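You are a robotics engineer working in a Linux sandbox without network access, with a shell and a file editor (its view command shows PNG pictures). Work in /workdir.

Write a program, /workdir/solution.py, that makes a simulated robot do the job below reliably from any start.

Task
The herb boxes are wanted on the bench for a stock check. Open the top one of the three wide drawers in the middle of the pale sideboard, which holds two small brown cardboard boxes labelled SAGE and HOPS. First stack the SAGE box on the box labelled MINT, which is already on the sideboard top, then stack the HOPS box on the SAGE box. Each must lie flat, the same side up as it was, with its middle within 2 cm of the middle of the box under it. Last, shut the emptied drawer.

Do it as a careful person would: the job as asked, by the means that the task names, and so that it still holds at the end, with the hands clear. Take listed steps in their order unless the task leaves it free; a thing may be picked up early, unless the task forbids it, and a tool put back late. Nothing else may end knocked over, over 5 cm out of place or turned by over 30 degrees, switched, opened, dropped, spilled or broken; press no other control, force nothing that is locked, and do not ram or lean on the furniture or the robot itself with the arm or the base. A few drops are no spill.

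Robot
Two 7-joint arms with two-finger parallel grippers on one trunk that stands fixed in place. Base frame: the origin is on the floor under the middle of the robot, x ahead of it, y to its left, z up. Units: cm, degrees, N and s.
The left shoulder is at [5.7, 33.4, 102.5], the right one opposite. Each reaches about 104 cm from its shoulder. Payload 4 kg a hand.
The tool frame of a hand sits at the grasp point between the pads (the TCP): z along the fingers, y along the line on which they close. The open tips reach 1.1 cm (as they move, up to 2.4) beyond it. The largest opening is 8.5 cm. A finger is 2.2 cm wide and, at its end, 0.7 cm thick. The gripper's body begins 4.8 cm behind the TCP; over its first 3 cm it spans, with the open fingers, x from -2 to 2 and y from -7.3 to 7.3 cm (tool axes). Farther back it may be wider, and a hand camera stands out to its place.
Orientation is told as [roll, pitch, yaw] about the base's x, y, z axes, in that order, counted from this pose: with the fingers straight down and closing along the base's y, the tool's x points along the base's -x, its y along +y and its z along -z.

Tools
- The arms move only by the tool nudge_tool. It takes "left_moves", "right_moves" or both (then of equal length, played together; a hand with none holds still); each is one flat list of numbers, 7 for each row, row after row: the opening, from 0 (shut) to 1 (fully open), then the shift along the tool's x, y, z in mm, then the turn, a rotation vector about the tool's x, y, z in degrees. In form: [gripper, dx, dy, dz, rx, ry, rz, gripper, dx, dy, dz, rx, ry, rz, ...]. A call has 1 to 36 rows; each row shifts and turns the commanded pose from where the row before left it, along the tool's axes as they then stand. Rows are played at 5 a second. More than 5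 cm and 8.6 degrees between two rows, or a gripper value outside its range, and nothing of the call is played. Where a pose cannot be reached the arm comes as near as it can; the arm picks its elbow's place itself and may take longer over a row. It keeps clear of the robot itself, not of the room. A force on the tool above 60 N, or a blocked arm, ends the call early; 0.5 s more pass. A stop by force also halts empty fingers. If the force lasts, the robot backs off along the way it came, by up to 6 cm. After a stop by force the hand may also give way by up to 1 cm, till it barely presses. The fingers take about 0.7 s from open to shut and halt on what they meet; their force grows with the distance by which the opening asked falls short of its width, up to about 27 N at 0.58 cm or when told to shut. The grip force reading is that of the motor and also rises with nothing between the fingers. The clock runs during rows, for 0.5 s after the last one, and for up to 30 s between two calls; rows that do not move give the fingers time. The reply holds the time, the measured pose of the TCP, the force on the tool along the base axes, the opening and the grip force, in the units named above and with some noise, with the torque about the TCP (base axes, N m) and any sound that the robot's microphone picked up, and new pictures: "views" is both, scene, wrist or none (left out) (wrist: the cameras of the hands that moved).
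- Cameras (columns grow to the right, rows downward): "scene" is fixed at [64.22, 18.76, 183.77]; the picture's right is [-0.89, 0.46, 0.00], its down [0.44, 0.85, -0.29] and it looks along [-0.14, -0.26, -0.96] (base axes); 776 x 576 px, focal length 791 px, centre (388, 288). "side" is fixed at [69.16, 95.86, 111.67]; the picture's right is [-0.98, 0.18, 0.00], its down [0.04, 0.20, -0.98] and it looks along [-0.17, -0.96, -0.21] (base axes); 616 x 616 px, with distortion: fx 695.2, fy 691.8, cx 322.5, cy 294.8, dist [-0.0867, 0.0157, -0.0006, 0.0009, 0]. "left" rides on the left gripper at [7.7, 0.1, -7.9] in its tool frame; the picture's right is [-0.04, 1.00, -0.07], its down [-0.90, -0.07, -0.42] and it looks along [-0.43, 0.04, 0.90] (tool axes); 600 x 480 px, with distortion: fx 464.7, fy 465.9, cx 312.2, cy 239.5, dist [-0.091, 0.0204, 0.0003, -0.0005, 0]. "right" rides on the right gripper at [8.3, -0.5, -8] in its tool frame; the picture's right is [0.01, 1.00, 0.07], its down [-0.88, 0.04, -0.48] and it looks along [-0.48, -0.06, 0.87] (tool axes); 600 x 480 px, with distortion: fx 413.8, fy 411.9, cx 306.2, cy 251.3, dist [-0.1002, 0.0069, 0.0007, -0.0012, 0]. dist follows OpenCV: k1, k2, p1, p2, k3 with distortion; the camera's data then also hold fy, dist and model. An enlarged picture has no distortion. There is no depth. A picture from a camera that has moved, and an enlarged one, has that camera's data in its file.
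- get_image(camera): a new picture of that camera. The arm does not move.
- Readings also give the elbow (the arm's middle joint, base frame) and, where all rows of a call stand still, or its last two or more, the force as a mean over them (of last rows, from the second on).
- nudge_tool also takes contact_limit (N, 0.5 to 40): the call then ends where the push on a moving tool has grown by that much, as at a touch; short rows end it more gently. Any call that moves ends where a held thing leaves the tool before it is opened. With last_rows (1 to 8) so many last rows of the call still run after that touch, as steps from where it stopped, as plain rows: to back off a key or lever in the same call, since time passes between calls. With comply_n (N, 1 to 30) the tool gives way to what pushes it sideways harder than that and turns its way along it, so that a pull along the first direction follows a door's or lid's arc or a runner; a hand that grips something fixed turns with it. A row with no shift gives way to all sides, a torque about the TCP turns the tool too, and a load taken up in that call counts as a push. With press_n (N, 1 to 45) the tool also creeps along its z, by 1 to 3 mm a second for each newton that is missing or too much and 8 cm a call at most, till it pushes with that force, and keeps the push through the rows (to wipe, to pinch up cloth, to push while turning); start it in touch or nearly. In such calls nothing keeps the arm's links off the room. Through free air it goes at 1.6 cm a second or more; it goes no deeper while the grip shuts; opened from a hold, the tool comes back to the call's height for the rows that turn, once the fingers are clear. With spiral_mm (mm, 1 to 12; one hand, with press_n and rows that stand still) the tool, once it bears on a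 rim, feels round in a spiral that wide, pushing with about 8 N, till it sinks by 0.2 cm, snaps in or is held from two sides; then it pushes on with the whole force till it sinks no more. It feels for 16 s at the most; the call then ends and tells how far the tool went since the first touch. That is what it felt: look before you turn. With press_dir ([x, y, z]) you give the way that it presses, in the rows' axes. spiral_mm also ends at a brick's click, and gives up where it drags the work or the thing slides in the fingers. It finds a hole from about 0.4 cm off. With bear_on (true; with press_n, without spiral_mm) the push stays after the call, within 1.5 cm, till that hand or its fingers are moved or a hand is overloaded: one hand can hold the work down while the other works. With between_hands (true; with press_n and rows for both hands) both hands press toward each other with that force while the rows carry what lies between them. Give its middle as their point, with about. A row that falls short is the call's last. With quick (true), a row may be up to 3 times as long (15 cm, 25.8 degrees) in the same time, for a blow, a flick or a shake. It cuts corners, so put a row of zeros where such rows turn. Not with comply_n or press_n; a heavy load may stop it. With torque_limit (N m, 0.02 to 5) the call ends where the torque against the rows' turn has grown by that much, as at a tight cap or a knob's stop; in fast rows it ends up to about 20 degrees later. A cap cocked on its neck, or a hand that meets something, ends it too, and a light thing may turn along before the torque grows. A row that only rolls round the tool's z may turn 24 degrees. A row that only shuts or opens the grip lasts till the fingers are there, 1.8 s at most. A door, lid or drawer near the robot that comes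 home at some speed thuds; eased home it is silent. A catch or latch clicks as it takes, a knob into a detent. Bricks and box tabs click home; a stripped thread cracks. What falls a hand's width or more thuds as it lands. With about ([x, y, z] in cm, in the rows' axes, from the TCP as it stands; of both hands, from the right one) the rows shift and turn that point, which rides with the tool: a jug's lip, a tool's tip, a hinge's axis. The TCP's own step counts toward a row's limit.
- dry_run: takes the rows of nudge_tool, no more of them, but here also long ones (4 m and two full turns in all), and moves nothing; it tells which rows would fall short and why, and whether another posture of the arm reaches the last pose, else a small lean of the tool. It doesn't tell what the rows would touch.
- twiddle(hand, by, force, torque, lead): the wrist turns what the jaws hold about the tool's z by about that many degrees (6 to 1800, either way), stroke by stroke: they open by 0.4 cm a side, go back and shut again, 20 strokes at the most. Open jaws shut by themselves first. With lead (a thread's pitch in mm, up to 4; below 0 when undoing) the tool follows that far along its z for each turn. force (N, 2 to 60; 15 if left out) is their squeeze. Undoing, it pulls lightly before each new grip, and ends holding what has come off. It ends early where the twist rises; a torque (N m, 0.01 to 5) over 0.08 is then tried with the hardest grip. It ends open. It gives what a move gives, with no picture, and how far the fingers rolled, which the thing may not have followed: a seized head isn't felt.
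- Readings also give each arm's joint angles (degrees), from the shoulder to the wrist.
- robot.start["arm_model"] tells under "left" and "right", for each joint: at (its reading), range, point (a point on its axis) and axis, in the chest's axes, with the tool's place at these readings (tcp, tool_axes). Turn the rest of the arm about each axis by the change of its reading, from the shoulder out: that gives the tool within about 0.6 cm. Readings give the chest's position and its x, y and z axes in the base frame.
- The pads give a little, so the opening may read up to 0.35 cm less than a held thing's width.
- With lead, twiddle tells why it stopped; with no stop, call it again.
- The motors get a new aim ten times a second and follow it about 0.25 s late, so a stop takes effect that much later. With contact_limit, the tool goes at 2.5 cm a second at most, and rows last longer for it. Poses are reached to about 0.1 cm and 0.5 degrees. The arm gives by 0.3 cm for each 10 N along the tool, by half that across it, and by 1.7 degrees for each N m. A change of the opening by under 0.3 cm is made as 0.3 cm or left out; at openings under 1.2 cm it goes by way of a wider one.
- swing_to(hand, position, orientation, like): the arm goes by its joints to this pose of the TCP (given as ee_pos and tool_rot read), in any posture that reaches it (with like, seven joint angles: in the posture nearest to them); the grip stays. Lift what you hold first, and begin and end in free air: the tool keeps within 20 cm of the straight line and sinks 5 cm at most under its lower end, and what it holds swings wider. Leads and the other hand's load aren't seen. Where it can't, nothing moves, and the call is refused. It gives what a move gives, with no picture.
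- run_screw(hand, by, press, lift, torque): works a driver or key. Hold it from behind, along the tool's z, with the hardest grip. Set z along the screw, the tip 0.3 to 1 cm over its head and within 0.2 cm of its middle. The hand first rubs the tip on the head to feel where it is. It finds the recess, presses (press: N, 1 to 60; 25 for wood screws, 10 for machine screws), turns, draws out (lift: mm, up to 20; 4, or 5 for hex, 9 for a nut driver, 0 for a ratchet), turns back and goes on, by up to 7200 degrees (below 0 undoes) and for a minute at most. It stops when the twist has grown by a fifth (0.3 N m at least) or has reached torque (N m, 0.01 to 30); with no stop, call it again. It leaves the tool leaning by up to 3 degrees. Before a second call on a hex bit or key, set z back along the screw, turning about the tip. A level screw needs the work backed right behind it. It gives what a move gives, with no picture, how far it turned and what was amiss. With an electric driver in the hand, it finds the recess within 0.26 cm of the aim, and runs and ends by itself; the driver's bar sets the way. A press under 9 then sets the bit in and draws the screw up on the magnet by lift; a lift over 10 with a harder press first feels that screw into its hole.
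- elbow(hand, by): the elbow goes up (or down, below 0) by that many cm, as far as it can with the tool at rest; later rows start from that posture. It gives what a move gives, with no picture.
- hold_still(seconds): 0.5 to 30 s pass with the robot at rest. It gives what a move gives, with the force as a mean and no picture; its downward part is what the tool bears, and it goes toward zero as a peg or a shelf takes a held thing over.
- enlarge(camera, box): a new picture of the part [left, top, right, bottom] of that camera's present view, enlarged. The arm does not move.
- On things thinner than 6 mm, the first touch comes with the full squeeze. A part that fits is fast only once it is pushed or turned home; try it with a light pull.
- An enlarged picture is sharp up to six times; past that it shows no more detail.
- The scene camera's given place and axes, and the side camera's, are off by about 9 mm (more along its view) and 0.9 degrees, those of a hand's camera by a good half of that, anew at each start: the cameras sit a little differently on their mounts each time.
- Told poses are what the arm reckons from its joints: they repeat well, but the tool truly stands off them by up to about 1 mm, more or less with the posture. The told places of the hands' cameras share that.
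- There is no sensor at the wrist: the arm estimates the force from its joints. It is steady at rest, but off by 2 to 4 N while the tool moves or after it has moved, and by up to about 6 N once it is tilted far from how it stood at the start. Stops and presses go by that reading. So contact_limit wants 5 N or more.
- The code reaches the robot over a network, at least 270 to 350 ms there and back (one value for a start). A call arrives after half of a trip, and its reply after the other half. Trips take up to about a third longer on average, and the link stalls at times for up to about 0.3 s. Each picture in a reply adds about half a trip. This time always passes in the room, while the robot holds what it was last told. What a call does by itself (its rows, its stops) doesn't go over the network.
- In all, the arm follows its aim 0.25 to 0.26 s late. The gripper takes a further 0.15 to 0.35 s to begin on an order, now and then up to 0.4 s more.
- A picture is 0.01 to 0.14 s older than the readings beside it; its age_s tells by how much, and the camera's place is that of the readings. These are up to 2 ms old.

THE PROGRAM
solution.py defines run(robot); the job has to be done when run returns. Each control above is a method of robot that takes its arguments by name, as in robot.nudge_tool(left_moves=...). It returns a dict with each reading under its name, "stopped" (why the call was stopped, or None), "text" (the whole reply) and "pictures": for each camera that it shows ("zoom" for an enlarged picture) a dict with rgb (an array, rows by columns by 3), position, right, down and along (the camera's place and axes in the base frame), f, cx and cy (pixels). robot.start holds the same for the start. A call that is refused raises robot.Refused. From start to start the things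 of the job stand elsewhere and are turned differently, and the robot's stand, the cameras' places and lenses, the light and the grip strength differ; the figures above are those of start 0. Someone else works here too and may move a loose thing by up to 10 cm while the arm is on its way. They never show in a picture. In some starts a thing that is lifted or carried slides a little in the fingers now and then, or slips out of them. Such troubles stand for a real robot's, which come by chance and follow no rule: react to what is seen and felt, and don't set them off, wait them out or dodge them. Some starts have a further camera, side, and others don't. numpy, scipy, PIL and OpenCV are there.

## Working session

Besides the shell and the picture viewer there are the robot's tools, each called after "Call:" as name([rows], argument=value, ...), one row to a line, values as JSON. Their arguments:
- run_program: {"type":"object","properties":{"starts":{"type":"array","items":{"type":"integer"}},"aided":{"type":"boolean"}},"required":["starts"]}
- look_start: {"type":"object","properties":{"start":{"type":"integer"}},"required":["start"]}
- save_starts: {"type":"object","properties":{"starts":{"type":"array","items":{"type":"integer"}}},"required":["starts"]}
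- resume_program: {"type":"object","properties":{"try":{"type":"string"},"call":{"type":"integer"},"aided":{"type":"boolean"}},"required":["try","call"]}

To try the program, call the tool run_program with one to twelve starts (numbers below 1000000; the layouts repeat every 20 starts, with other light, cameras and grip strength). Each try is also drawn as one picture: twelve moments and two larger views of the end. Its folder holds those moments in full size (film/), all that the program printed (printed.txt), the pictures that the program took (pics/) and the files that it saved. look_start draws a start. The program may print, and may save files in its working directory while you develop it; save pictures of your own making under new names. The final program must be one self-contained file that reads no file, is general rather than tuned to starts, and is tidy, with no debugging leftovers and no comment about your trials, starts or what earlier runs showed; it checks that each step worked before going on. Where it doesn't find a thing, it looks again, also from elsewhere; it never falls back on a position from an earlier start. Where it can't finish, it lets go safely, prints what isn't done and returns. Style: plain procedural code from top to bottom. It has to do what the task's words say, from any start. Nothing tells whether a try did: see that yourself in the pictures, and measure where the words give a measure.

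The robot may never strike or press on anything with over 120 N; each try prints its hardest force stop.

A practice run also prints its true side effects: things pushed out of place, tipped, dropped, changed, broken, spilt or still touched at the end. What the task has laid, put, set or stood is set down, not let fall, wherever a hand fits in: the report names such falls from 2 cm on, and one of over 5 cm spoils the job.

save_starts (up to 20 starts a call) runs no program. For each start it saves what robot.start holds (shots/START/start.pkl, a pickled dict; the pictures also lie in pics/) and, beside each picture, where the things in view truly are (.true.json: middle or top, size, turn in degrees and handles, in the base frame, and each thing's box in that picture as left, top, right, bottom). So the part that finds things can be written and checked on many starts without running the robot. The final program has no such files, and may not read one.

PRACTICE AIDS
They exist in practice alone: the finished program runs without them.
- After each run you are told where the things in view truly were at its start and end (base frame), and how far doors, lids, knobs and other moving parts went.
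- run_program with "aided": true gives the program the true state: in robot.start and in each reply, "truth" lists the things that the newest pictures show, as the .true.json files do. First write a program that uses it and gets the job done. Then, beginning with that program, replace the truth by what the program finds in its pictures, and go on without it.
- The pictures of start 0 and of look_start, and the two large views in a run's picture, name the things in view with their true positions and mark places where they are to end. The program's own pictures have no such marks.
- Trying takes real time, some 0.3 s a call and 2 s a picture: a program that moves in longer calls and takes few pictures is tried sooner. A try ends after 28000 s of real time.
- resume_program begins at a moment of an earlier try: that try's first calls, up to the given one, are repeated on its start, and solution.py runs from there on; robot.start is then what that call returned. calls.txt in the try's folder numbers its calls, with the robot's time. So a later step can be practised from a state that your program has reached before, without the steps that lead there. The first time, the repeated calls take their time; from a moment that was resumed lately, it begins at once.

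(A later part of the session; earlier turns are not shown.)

View /tmp/ends.png

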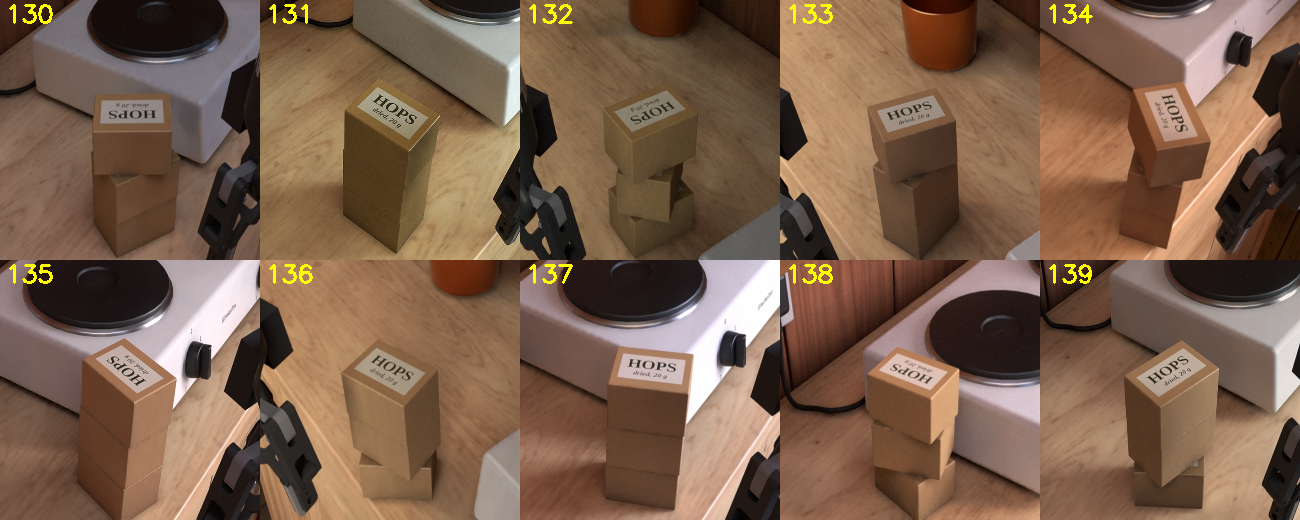

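View /tmp/seq131.png

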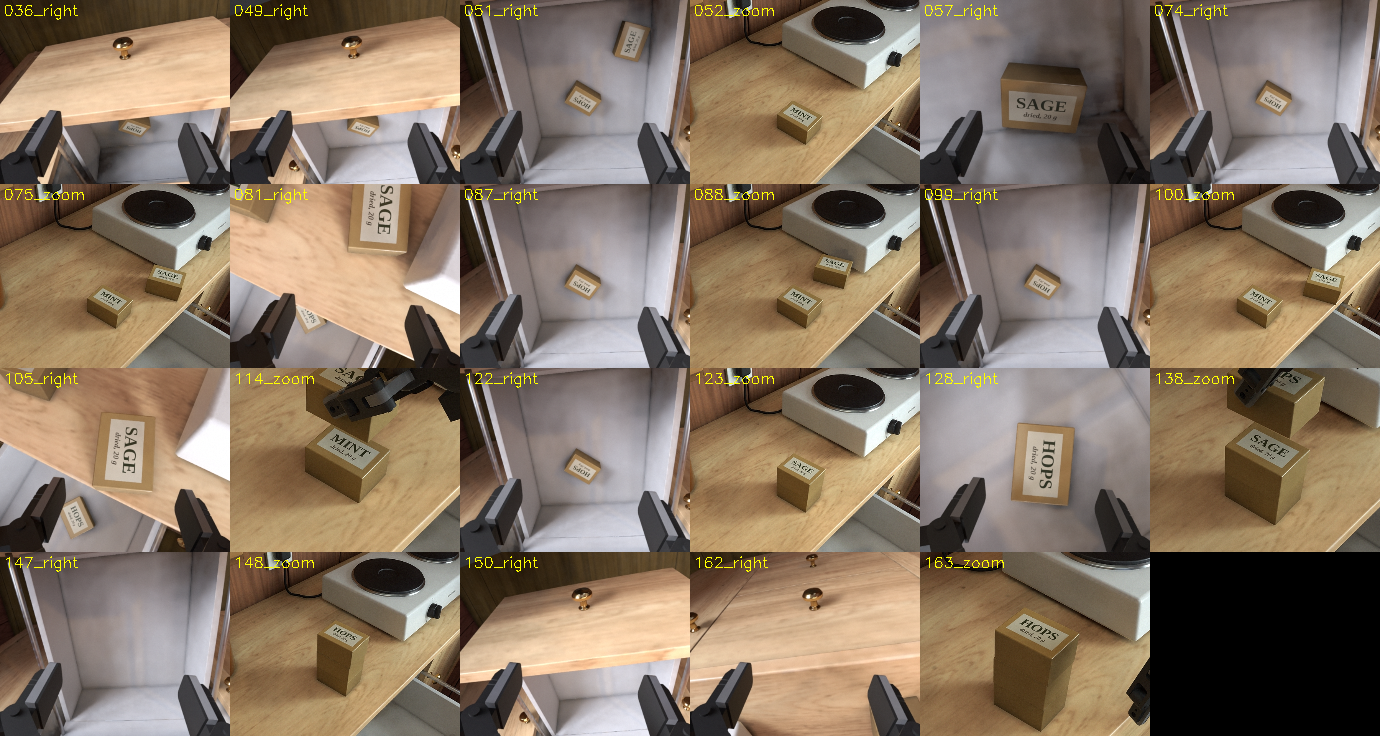

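View /tmp/seq133.png

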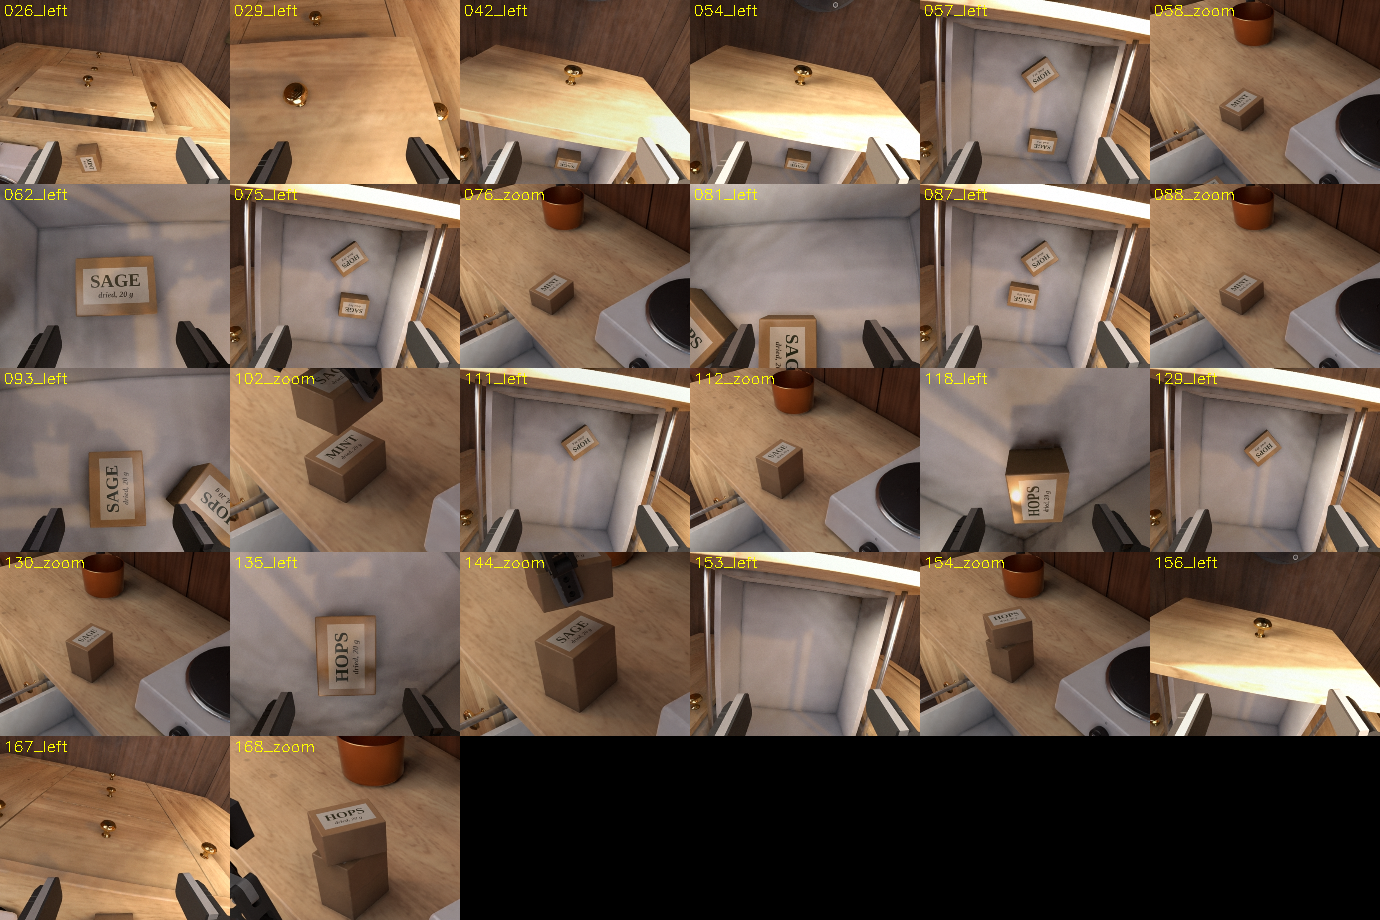

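View /tmp/seq138.png

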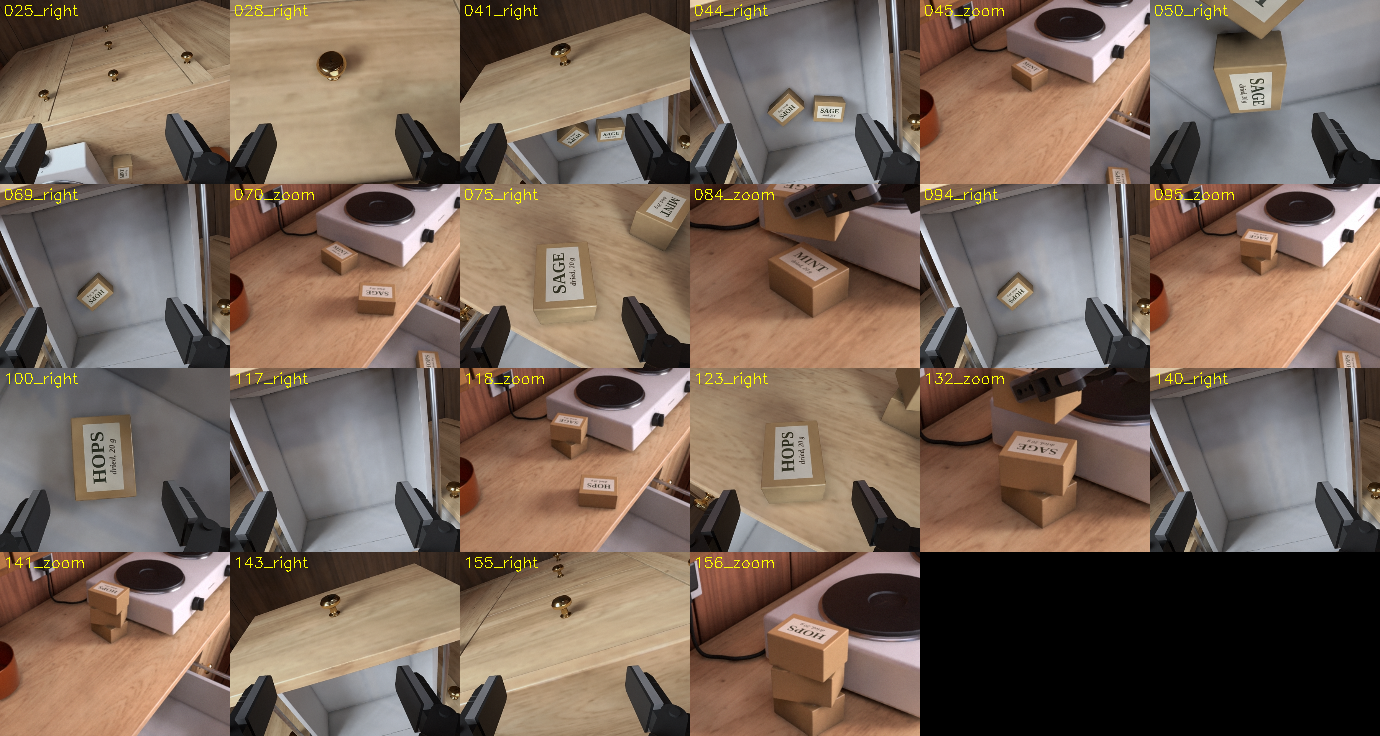

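Call:
run_program(starts=[140,141,142,143,144,145,146,147,148,149])

```text
start 140: the program ran to its end; ended at 317 s after 111 calls; force stops 0; side effects: none; picture: runs/031_start140/film.png
truly, at the start (base frame, cm): top sideboard drawer middle [85.3, -6.0, 67.3], slid to 0.0 (shut 0.0, open 34.8); dried herb box middle [80.0, -2.1, 87.6], turned -135.0 degrees; left hot plate heat dial middle [75.4, -28.4, 90.0], turned to 210.0 degrees (shut 210.0, open 0.0)
truly, at the end (base frame, cm): top sideboard drawer middle [85.3, -6.0, 67.3], slid to -0.0 (shut 0.0, open 34.8); dried herb box middle [80.0, -2.0, 91.6], turned 45.0 degrees; dried herb box middle [80.0, -2.1, 87.6], turned -135.0 degrees; dried herb box middle [79.8, -1.8, 95.6], turned -135.0 degrees; left hot plate heat dial middle [75.4, -28.4, 90.0], turned to 210.0 degrees (shut 210.0, open 0.0)
truly, parts that move: top sideboard drawer slides from 0 (shut) to 348 (open) mm: 0 at the start, 0 to 332.6 on the way, -0 at the end; left hot plate heat dial turns from 210 (shut) to 0 (open) degrees: 210 at the start, 210 to 210 on the way, 210 at the end; corks drawer slides from 0 (shut) to 125 (open) mm: 0 at the start, 0 to 0 on the way, 0 at the end; vials drawer slides from 0 (shut) to 125 (open) mm: 0 at the start, 0 to 0 on the way, 0 at the end; caps drawer slides from 0 (shut) to 125 (open) mm: 0 at the start, 0 to 0 on the way, 0 at the end; mint drawer slides from 0 (shut) to 125 (open) mm: 0 at the start, 0 to 0 on the way, 0 at the end; middle sideboard drawer slides from 0 (shut) to 348 (open) mm: 0 at the start, 0 to 0 on the way, 0 at the end; left sideboard door turns from 0 (shut) to 108 (open) degrees: 0 at the start, 0 to 0 on the way, 0 at the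 end
Done: SAGE is on MINT, HOPS is on SAGE and the drawer is shut.

start 141: the program ran to its end; ended at 288 s after 106 calls; force stops 0; side effects: none; picture: runs/031_start141/film.png
truly, at the start (base frame, cm): top sideboard drawer middle [66.8, -5.6, 66.9], slid to 5.44 (shut 0.0, open 34.8); dried herb box middle [62.8, 0.5, 62.7], turned -129.0 degrees; dried herb box middle [64.2, -2.0, 87.2], turned -120.0 degrees; dried herb box middle [74.0, -15.5, 62.7], turned 56.0 degrees; left hot plate heat dial middle [63.4, -28.3, 89.5], turned to 210.0 degrees (shut 210.0, open 0.0); right hot plate heat dial middle [64.2, -51.3, 89.5], turned to 210.0 degrees (shut 210.0, open 0.0)
truly, at the end (base frame, cm): top sideboard drawer middle [72.2, -5.4, 66.9], slid to -0.0 (shut 0.0, open 34.8); dried herb box middle [64.2, -1.9, 91.2], turned -105.0 degrees; dried herb box middle [64.2, -2.0, 87.2], turned -120.0 degrees; dried herb box middle [64.2, -1.9, 95.2], turned 74.0 degrees; right hot plate heat dial middle [64.2, -51.3, 89.5], turned to 210.0 degrees (shut 210.0, open 0.0); left hot plate heat dial middle [63.4, -28.3, 89.5], turned to 210.0 degrees (shut 210.0, open 0.0); hot plate middle [77.9, -39.3, 89.4], turned -88.0 degrees
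truly, parts that move: top sideboard drawer slides from 0 (shut) to 348 (open) mm: 54.4 at the start, -0 to 323.4 on the way, -0 at the end; left hot plate heat dial turns from 210 (shut) to 0 (open) degrees: 210 at the start, 210 to 210 on the way, 210 at the end; right hot plate heat dial turns from 210 (shut) to 0 (open) degrees: 210 at the start, 210 to 210 on the way, 210 at the end; corks drawer slides from 0 (shut) to 125 (open) mm: 0 at the start, 0 to 0 on the way, 0 at the end; vials drawer slides from 0 (shut) to 125 (open) mm: 0 at the start, 0 to 0 on the way, 0 at the end; caps drawer slides from 0 (shut) to 125 (open) mm: 0 at the start, 0 to 0 on the way, 0 at the end; droppers drawer slides from 0 (shut) to 125 (open) mm: 0 at the start, 0 to 0 on the way, 0 at the end; mint drawer slides from 0 (shut) to 125 (open) mm: 0 at the start, 0 to 0 on the way, 0 at the end
Done: SAGE is on MINT, HOPS is on SAGE and the drawer is shut.

start 142: the program ran to its end; ended at 245 s after 92 calls; force stops 0; side effects: none; picture: runs/031_start142/film.png
truly, at the start (base frame, cm): top sideboard drawer middle [74.9, -0.1, 67.5], slid to 0.0 (shut 0.0, open 34.8); dried herb box middle [65.2, 1.8, 87.8], turned 109.0 degrees; left hot plate heat dial middle [66.0, -22.8, 90.1], turned to 210.0 degrees (shut 210.0, open 0.0); right hot plate heat dial middle [66.7, -45.8, 90.1], turned to 210.0 degrees (shut 210.0, open 0.0)
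truly, at the end (base frame, cm): top sideboard drawer middle [74.9, -0.1, 67.5], slid to -0.0 (shut 0.0, open 34.8); dried herb box middle [65.1, 1.8, 91.8], turned 109.0 degrees; dried herb box middle [65.3, 1.8, 87.8], turned 109.0 degrees; dried herb box middle [65.2, 1.8, 95.8], turned 109.0 degrees; right hot plate heat dial middle [66.7, -45.8, 90.1], turned to 210.0 degrees (shut 210.0, open 0.0); left hot plate heat dial middle [66.0, -22.8, 90.1], turned to 210.0 degrees (shut 210.0, open 0.0); hot plate middle [80.4, -33.9, 90.0], turned -88.0 degrees
truly, parts that move: top sideboard drawer slides from 0 (shut) to 348 (open) mm: 0 at the start, 0 to 331.7 on the way, -0 at the end; left hot plate heat dial turns from 210 (shut) to 0 (open) degrees: 210 at the start, 210 to 210 on the way, 210 at the end; right hot plate heat dial turns from 210 (shut) to 0 (open) degrees: 210 at the start, 210 to 210 on the way, 210 at the end; middle sideboard drawer slides from 0 (shut) to 348 (open) mm: 0 at the start, 0 to 0 on the way, 0 at the end; left sideboard door turns from 0 (shut) to 108 (open) degrees: 0 at the start, 0 to 0 on the way, 0 at the end; right sideboard door turns from 0 (shut) to 108 (open) degrees: 0 at the start, 0 to 0 on the way, 0 at the end
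Done: SAGE is on MINT, HOPS is on SAGE and the drawer is shut.

start 143: the program ran to its end; ended at 264 s after 87 calls; force stops 0; side effects: none; picture: runs/031_start143/film.png
truly, at the start (base frame, cm): top sideboard drawer middle [82.5, -4.7, 68.1], slid to 6.64 (shut 0.0, open 34.8); dried herb box middle [87.3, -6.8, 63.9], turned -3.0 degrees; dried herb box middle [85.4, -8.1, 88.4], turned 1.0 degrees; dried herb box middle [96.0, -14.2, 63.9], turned -121.0 degrees; left hot plate heat dial middle [77.1, -26.7, 90.7], turned to 210.0 degrees (shut 210.0, open 0.0)
truly, at the end (base frame, cm): top sideboard drawer middle [89.1, -5.4, 68.1], slid to -0.0 (shut 0.0, open 34.8); dried herb box middle [85.4, -8.2, 92.4], turned 0.0 degrees; dried herb box middle [85.5, -8.1, 88.4], turned 1.0 degrees; dried herb box middle [85.2, -8.2, 96.4], turned -105.0 degrees; left hot plate heat dial middle [77.1, -26.7, 90.7], turned to 210.0 degrees (shut 210.0, open 0.0)
truly, parts that move: top sideboard drawer slides from 0 (shut) to 348 (open) mm: 66.4 at the start, -0 to 333.7 on the way, -0 at the end; left hot plate heat dial turns from 210 (shut) to 0 (open) degrees: 210 at the start, 210 to 210 on the way, 210 at the end; corks drawer slides from 0 (shut) to 125 (open) mm: 0 at the start, 0 to 0 on the way, 0 at the end; vials drawer slides from 0 (shut) to 125 (open) mm: 0 at the start, 0 to 0 on the way, 0 at the end; caps drawer slides from 0 (shut) to 125 (open) mm: 0 at the start, 0 to 0 on the way, 0 at the end; right hot plate heat dial turns from 210 (shut) to 0 (open) degrees: 210 at the start, 210 to 210 on the way, 210 at the end; mint drawer slides from 0 (shut) to 125 (open) mm: 0 at the start, 0 to 0 on the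 way, 0 at the end; droppers drawer slides from 0 (shut) to 125 (open) mm: 0 at the start, 0 to 0 on the way, 0 at the end
Done: SAGE is on MINT, HOPS is on SAGE and the drawer is shut.

start 144: the program ran to its end; ended at 242 s after 92 calls; force stops 0; side effects: none; picture: runs/031_start144/film.png
truly, at the start (base frame, cm): top sideboard drawer middle [74.1, -0.4, 67.5], slid to 5.35 (shut 0.0, open 34.8); dried herb box middle [84.4, 6.9, 63.3], turned 4.0 degrees; dried herb box middle [76.7, 4.7, 87.8], turned -117.0 degrees; dried herb box middle [86.1, -3.2, 63.3], turned 11.0 degrees; left hot plate heat dial middle [67.6, -22.3, 90.1], turned to 210.0 degrees (shut 210.0, open 0.0); right hot plate heat dial middle [65.2, -45.2, 90.1], turned to 210.0 degrees (shut 210.0, open 0.0)
truly, at the end (base frame, cm): top sideboard drawer middle [79.5, -0.9, 67.5], slid to -0.0 (shut 0.0, open 34.8); dried herb box middle [76.9, 4.5, 91.8], turned 18.0 degrees; dried herb box middle [76.8, 4.7, 87.8], turned -117.0 degrees; dried herb box middle [76.9, 4.4, 95.8], turned 19.0 degrees; right hot plate heat dial middle [65.2, -45.2, 90.1], turned to 210.0 degrees (shut 210.0, open 0.0); left hot plate heat dial middle [67.6, -22.3, 90.1], turned to 210.0 degrees (shut 210.0, open 0.0); hot plate middle [80.4, -35.2, 90.0], turned -96.0 degrees
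truly, parts that move: top sideboard drawer slides from 0 (shut) to 348 (open) mm: 53.5 at the start, -0 to 332.7 on the way, -0 at the end; left hot plate heat dial turns from 210 (shut) to 0 (open) degrees: 210 at the start, 210 to 210 on the way, 210 at the end; right hot plate heat dial turns from 210 (shut) to 0 (open) degrees: 210 at the start, 210 to 210 on the way, 210 at the end; corks drawer slides from 0 (shut) to 125 (open) mm: 0 at the start, 0 to 0 on the way, 0 at the end; vials drawer slides from 0 (shut) to 125 (open) mm: 0 at the start, 0 to 0 on the way, 0 at the end; caps drawer slides from 0 (shut) to 125 (open) mm: 0 at the start, 0 to 0 on the way, 0 at the end; droppers drawer slides from 0 (shut) to 125 (open) mm: 0 at the start, 0 to 0 on the way, 0 at the end; mint drawer slides from 0 (shut) to 125 (open) mm: 0 at the start, 0 to 0 on the way, 0 at the end
Done: SAGE is on MINT, HOPS is on SAGE and the drawer is shut.

start 145: the program ran to its end; ended at 340 s after 106 calls; force stops 0; side effects: none; picture: runs/031_start145/film.png
truly, at the start (base frame, cm): top sideboard drawer middle [80.9, 11.1, 68.5], slid to 3.61 (shut 0.0, open 34.8); dried herb box middle [93.9, 19.9, 64.3], turned 82.0 degrees; dried herb box middle [80.2, 5.6, 88.8], turned -165.0 degrees; dried herb box middle [91.9, 0.2, 64.3], turned -2.0 degrees; left hot plate heat dial middle [77.1, -11.8, 91.1], turned to 210.0 degrees (shut 210.0, open 0.0); right hot plate heat dial middle [79.4, -34.7, 91.1], turned to 210.0 degrees (shut 210.0, open 0.0)
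truly, at the end (base frame, cm): top sideboard drawer middle [84.5, 11.5, 68.5], slid to -0.0 (shut 0.0, open 34.8); dried herb box middle [80.3, 5.5, 92.8], turned 15.0 degrees; dried herb box middle [80.3, 5.6, 88.8], turned -165.0 degrees; dried herb box middle [80.2, 5.4, 96.8], turned 45.0 degrees; right hot plate heat dial middle [79.4, -34.7, 91.1], turned to 210.0 degrees (shut 210.0, open 0.0); left hot plate heat dial middle [77.1, -11.8, 91.1], turned to 210.0 degrees (shut 210.0, open 0.0); hot plate middle [92.3, -21.9, 91.0], turned -84.0 degrees
truly, parts that move: top sideboard drawer slides from 0 (shut) to 348 (open) mm: 36.1 at the start, -0 to 332.7 on the way, -0 at the end; left hot plate heat dial turns from 210 (shut) to 0 (open) degrees: 210 at the start, 210 to 210 on the way, 210 at the end; right hot plate heat dial turns from 210 (shut) to 0 (open) degrees: 210 at the start, 210 to 210 on the way, 210 at the end; corks drawer slides from 0 (shut) to 125 (open) mm: 0 at the start, 0 to 0 on the way, 0 at the end; vials drawer slides from 0 (shut) to 125 (open) mm: 0 at the start, 0 to 0 on the way, 0 at the end; caps drawer slides from 0 (shut) to 125 (open) mm: 0 at the start, 0 to 0 on the way, 0 at the end; mint drawer slides from 0 (shut) to 125 (open) mm: 0 at the start, 0 to 0 on the way, 0 at the end; droppers drawer slides from 0 (shut) to 125 (open) mm: 0 at the start, 0 to 0 on the way, 0 at the end
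Done: SAGE is on MINT, HOPS is on SAGE and the drawer is shut.

start 146: the program ran to its end; ended at 564 s after 167 calls; force stops 0; side effects: none; picture: runs/031_start146/film.png
truly, at the start (base frame, cm): top sideboard drawer middle [80.3, 5.5, 67.9], slid to 0.0 (shut 0.0, open 34.8); dried herb box middle [73.4, 4.3, 88.2], turned -131.0 degrees; left hot plate heat dial middle [72.8, -17.8, 90.5], turned to 210.0 degrees (shut 210.0, open 0.0)
truly, at the end (base frame, cm): top sideboard drawer middle [80.3, 5.5, 67.9], slid to -0.0 (shut 0.0, open 34.8); dried herb box middle [73.4, 4.1, 92.2], turned 34.0 degrees; dried herb box middle [73.3, 4.2, 88.2], turned -131.0 degrees; dried herb box middle [73.3, 4.1, 96.2], turned 33.0 degrees; right hot plate heat dial middle [74.8, -40.7, 90.5], turned to 210.0 degrees (shut 210.0, open 0.0); left hot plate heat dial middle [72.8, -17.8, 90.5], turned to 210.0 degrees (shut 210.0, open 0.0); hot plate middle [87.8, -27.9, 90.4], turned -85.0 degrees
truly, parts that move: top sideboard drawer slides from 0 (shut) to 348 (open) mm: 0 at the start, 0 to 332.5 on the way, -0 at the end; left hot plate heat dial turns from 210 (shut) to 0 (open) degrees: 210 at the start, 210 to 210 on the way, 210 at the end; right hot plate heat dial turns from 210 (shut) to 0 (open) degrees: 210 at the start, 210 to 210 on the way, 210 at the end; corks drawer slides from 0 (shut) to 125 (open) mm: 0 at the start, 0 to 0 on the way, 0 at the end; vials drawer slides from 0 (shut) to 125 (open) mm: 0 at the start, 0 to 0 on the way, 0 at the end; middle sideboard drawer slides from 0 (shut) to 348 (open) mm: 0 at the start, 0 to 0 on the way, 0 at the end; left sideboard door turns from 0 (shut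) to 108 (open) degrees: 0 at the start, 0 to 0 on the way, 0 at the end; right sideboard door turns from 0 (shut) to 108 (open) degrees: 0 at the start, 0 to 0 on the way, 0 at the end
Done: SAGE is on MINT, HOPS is on SAGE and the drawer is shut.

start 147: the program ran to its end; ended at 356 s after 114 calls; force stops 0; side effects: none; picture: runs/031_start147/film.png
truly, at the start (base frame, cm): top sideboard drawer middle [73.9, 2.8, 68.4], slid to 5.11 (shut 0.0, open 34.8); dried herb box middle [67.7, 6.6, 88.7], turned -58.0 degrees; left hot plate heat dial middle [68.4, -19.4, 91.0], turned to 210.0 degrees (shut 210.0, open 0.0); right hot plate heat dial middle [67.3, -42.4, 91.0], turned to 210.0 degrees (shut 210.0, open 0.0)
truly, at the end (base frame, cm): top sideboard drawer middle [79.0, 2.6, 68.4], slid to -0.0 (shut 0.0, open 34.8); dried herb box middle [67.7, 6.7, 92.7], turned -88.0 degrees; dried herb box middle [67.7, 6.6, 88.7], turned -58.0 degrees; dried herb box middle [67.7, 6.7, 96.7], turned 92.0 degrees; left hot plate heat dial middle [68.4, -19.4, 91.0], turned to 210.0 degrees (shut 210.0, open 0.0)
truly, parts that move: top sideboard drawer slides from 0 (shut) to 348 (open) mm: 51.1 at the start, -0 to 327.4 on the way, -0 at the end; left hot plate heat dial turns from 210 (shut) to 0 (open) degrees: 210 at the start, 210 to 210 on the way, 210 at the end; right hot plate heat dial turns from 210 (shut) to 0 (open) degrees: 210 at the start, 210 to 210 on the way, 210 at the end; corks drawer slides from 0 (shut) to 125 (open) mm: 0 at the start, 0 to 0 on the way, 0 at the end; vials drawer slides from 0 (shut) to 125 (open) mm: 0 at the start, 0 to 0 on the way, 0 at the end; caps drawer slides from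 0 (shut) to 125 (open) mm: 0 at the start, 0 to 0 on the way, 0 at the end; droppers drawer slides from 0 (shut) to 125 (open) mm: 0 at the start, 0 to 0 on the way, 0 at the end; middle sideboard drawer slides from 0 (shut) to 348 (open) mm: 0 at the start, 0 to 0 on the way, 0 at the end
Done: SAGE is on MINT, HOPS is on SAGE and the drawer is shut.

start 148: the program ran to its end; ended at 277 s after 92 calls; force stops 0; side effects: none; picture: runs/031_start148/film.png
truly, at the start (base frame, cm): top sideboard drawer middle [68.1, -12.7, 67.4], slid to 4.26 (shut 0.0, open 34.8); dried herb box middle [73.2, -8.5, 63.3], turned -173.0 degrees; dried herb box middle [63.3, -15.1, 87.7], turned -177.0 degrees; dried herb box middle [74.0, -18.3, 63.3], turned -22.0 degrees; left hot plate heat dial middle [61.8, -35.0, 90.1], turned to 210.0 degrees (shut 210.0, open 0.0); right hot plate heat dial middle [60.8, -58.0, 90.1], turned to 210.0 degrees (shut 210.0, open 0.0); copper pan middle [87.3, 13.9, 89.2], turned 74.0 degrees; hot plate middle [75.4, -47.1, 90.0], turned -93.0 degrees
truly, at the end (base frame, cm): top sideboard drawer middle [72.4, -12.9, 67.4], slid to -0.0 (shut 0.0, open 34.8); dried herb box middle [63.2, -15.1, 91.7], turned -177.0 degrees; dried herb box middle [63.3, -15.1, 87.7], turned -177.0 degrees; dried herb box middle [63.1, -15.1, 95.7], turned 2.0 degrees; right hot plate heat dial middle [60.8, -58.0, 90.1], turned to 210.0 degrees (shut 210.0, open 0.0); left hot plate heat dial middle [61.8, -35.0, 90.1], turned to 210.0 degrees (shut 210.0, open 0.0); hot plate middle [75.4, -47.1, 90.0], turned -93.0 degrees
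truly, parts that move: top sideboard drawer slides from 0 (shut) to 348 (open) mm: 42.6 at the start, -0 to 324 on the way, -0 at the end; left hot plate heat dial turns from 210 (shut) to 0 (open) degrees: 210 at the start, 210 to 210 on the way, 210 at the end; right hot plate heat dial turns from 210 (shut) to 0 (open) degrees: 210 at the start, 210 to 210 on the way, 210 at the end; middle sideboard drawer slides from 0 (shut) to 348 (open) mm: 0 at the start, 0 to 0 on the way, 0 at the end; left sideboard door turns from 0 (shut) to 108 (open) degrees: 0 at the start, 0 to 0 on the way, 0 at the end; right sideboard door turns from 0 (shut) to 108 (open) degrees: 0 at the start, 0 to 0 on the way, 0 at the end
Done: SAGE is on MINT, HOPS is on SAGE and the drawer is shut.

start 149: the program ran to its end; ended at 295 s after 101 calls; force stops 0; side effects: none; picture: runs/031_start149/film.png
truly, at the start (base frame, cm): top sideboard drawer middle [69.0, -2.3, 68.6], slid to 3.44 (shut 0.0, open 34.8); dried herb box middle [68.9, 4.2, 64.5], turned 137.0 degrees; dried herb box middle [69.4, 1.9, 88.9], turned -81.0 degrees; dried herb box middle [73.8, -10.5, 64.5], turned -124.0 degrees; left hot plate heat dial middle [60.6, -24.1, 91.3], turned to 210.0 degrees (shut 210.0, open 0.0); right hot plate heat dial middle [58.2, -47.0, 91.3], turned to 210.0 degrees (shut 210.0, open 0.0); hot plate middle [73.4, -37.0, 91.2], turned -96.0 degrees
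truly, at the end (base frame, cm): top sideboard drawer middle [72.4, -2.7, 68.6], slid to -0.0 (shut 0.0, open 34.8); dried herb box middle [69.3, 1.9, 92.9], turned -82.0 degrees; dried herb box middle [69.4, 1.9, 88.9], turned -81.0 degrees; dried herb box middle [69.3, 2.1, 96.9], turned -81.0 degrees; right hot plate heat dial middle [58.2, -47.0, 91.3], turned to 210.0 degrees (shut 210.0, open 0.0); left hot plate heat dial middle [60.6, -24.1, 91.3], turned to 210.0 degrees (shut 210.0, open 0.0); hot plate middle [73.4, -37.0, 91.2], turned -96.0 degrees
truly, parts that move: top sideboard drawer slides from 0 (shut) to 348 (open) mm: 34.4 at the start, -0 to 324.9 on the way, -0 at the end; left hot plate heat dial turns from 210 (shut) to 0 (open) degrees: 210 at the start, 210 to 210 on the way, 210 at the end; right hot plate heat dial turns from 210 (shut) to 0 (open) degrees: 210 at the start, 210 to 210 on the way, 210 at the end; corks drawer slides from 0 (shut) to 125 (open) mm: 0 at the start, 0 to 0 on the way, 0 at the end; vials drawer slides from 0 (shut) to 125 (open) mm: 0 at the start, 0 to 0 on the way, 0 at the end; caps drawer slides from 0 (shut) to 125 (open) mm: 0 at the start, 0 to 0 on the way, 0 at the end; droppers drawer slides from 0 (shut) to 125 (open) mm: 0 at the start, 0 to 0 on the way, 0 at the end; mint drawer slides from 0 (shut) to 125 (open) mm: 0 at the start, 0 to 0 on the way, 0 at the end
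Done: SAGE is on MINT, HOPS is on SAGE and the drawer is shut.
```

```bash
cd /workdir && cmp solution.py dev/final_v3.py && cmp solution.py runs/031_start149/solution.py && echo same; python3 - <<'E'
import cv2,numpy as np,glob
ims=[]
for s in range(140,150):
    f=sorted(glob.glob(f'runs/031_start{s}/pics/*_zoom.png'))[-1]
    im=cv2.resize(cv2.imread(f),(260,260)); cv2.putText(im,str(s),(5,22),0,0.8,(0,255,255),2); ims.append(im)
cv2.imwrite('/tmp/ends2.png',np.vstack([np.hstack(ims[:5]),np.hstack(ims[5:])]))
def seq(s,a=8,b=None):
    fs=sorted(glob.glob(f'runs/03[01]_start{s}/pics/*.png'))
    return [f for f in fs if not f.split('/')[-1].startswith('000')][a:b]
def sheet(name,starts,w,n):
    t=[]
    for s in starts:
        for f in seq(s,10,-5):
            im=cv2.resize(cv2.imread(f),(w,w*4//5),interpolation=cv2.INTER_AREA); cv2.putText(im,f'{s}:'+f.split('/')[-1][:5],(3,15),0,0.5,(0,255,255),1); t.append(im)
        while len(t)%n: t.append(np.zeros_like(t[0]))
    cv2.imwrite(f'/tmp/{name}.png',np.vstack([np.hstack(t[i:i+n]) for i in range(0,len(t),n)]))
for s in range(140,150): print(s,' '.join(f.split('/')[-1][:5] for f in seq(s)))
sheet('s146',[146],220,7)
sheet('sA',[140,141,145,147,149],170,9)
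sheet('sB',[130,134,135,139],170,8)
E
```

```text
same
140 035_r 047_r 050_r 051_z 057_r 073_r 074_z 079_r 089_z 098_r 099_z 105_r 114_z 124_r 125_z 127_r 139_r 140_z
141 035_l 047_l 049_l 050_z 056_l 066_z 075_l 076_z 080_l 093_l 094_z 099_l 108_z 118_l 119_z 122_l 133_l 134_z
142 036_l 049_l 052_l 053_z 058_l 069_z 079_l 080_z 084_l 094_z 102_l 103_z 106_l 118_l 119_z
143 028_r 031_r 044_r 047_r 048_z 053_r 064_z 073_r 074_z 078_r 088_z 095_r 096_z 099_r 111_r 112_z
144 035_l 048_l 050_l 051_z 057_l 067_z 076_l 077_z 082_l 092_z 100_l 101_z 104_l 116_l 117_z
145 035_l 048_l 050_l 051_z 057_l 067_z 078_l 079_z 083_l 095_l 096_z 100_l 109_z 118_l 119_z 121_l 133_l 134_z
146 034_l 047_l 049_l 050_z 056_l 066_z 076_l 077_z 081_l 096_l 097_z 100_l 103_l 106_l 111_l 127_l 128_z 131_l 135_l 150_l 152_z 156_l 160_l 162_z 164_l 169_l 177_z 186_l 187_z 189_l 191_l 202_l 203_z
147 034_r 046_r 048_r 049_z 063_r 064_z 069_r 079_z 088_r 089_z 094_r 106_r 107_z 111_r 120_z 128_r 129_z 132_r 142_r 143_z
148 035_l 048_l 050_l 051_z 057_l 067_z 076_l 077_z 082_l 092_z 101_l 102_z 105_l 115_l 116_z
149 035_l 047_l 059_l 061_l 062_z 067_l 077_z 086_l 087_z 092_l 101_z 111_l 112_z 115_l 126_l 127_z
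```

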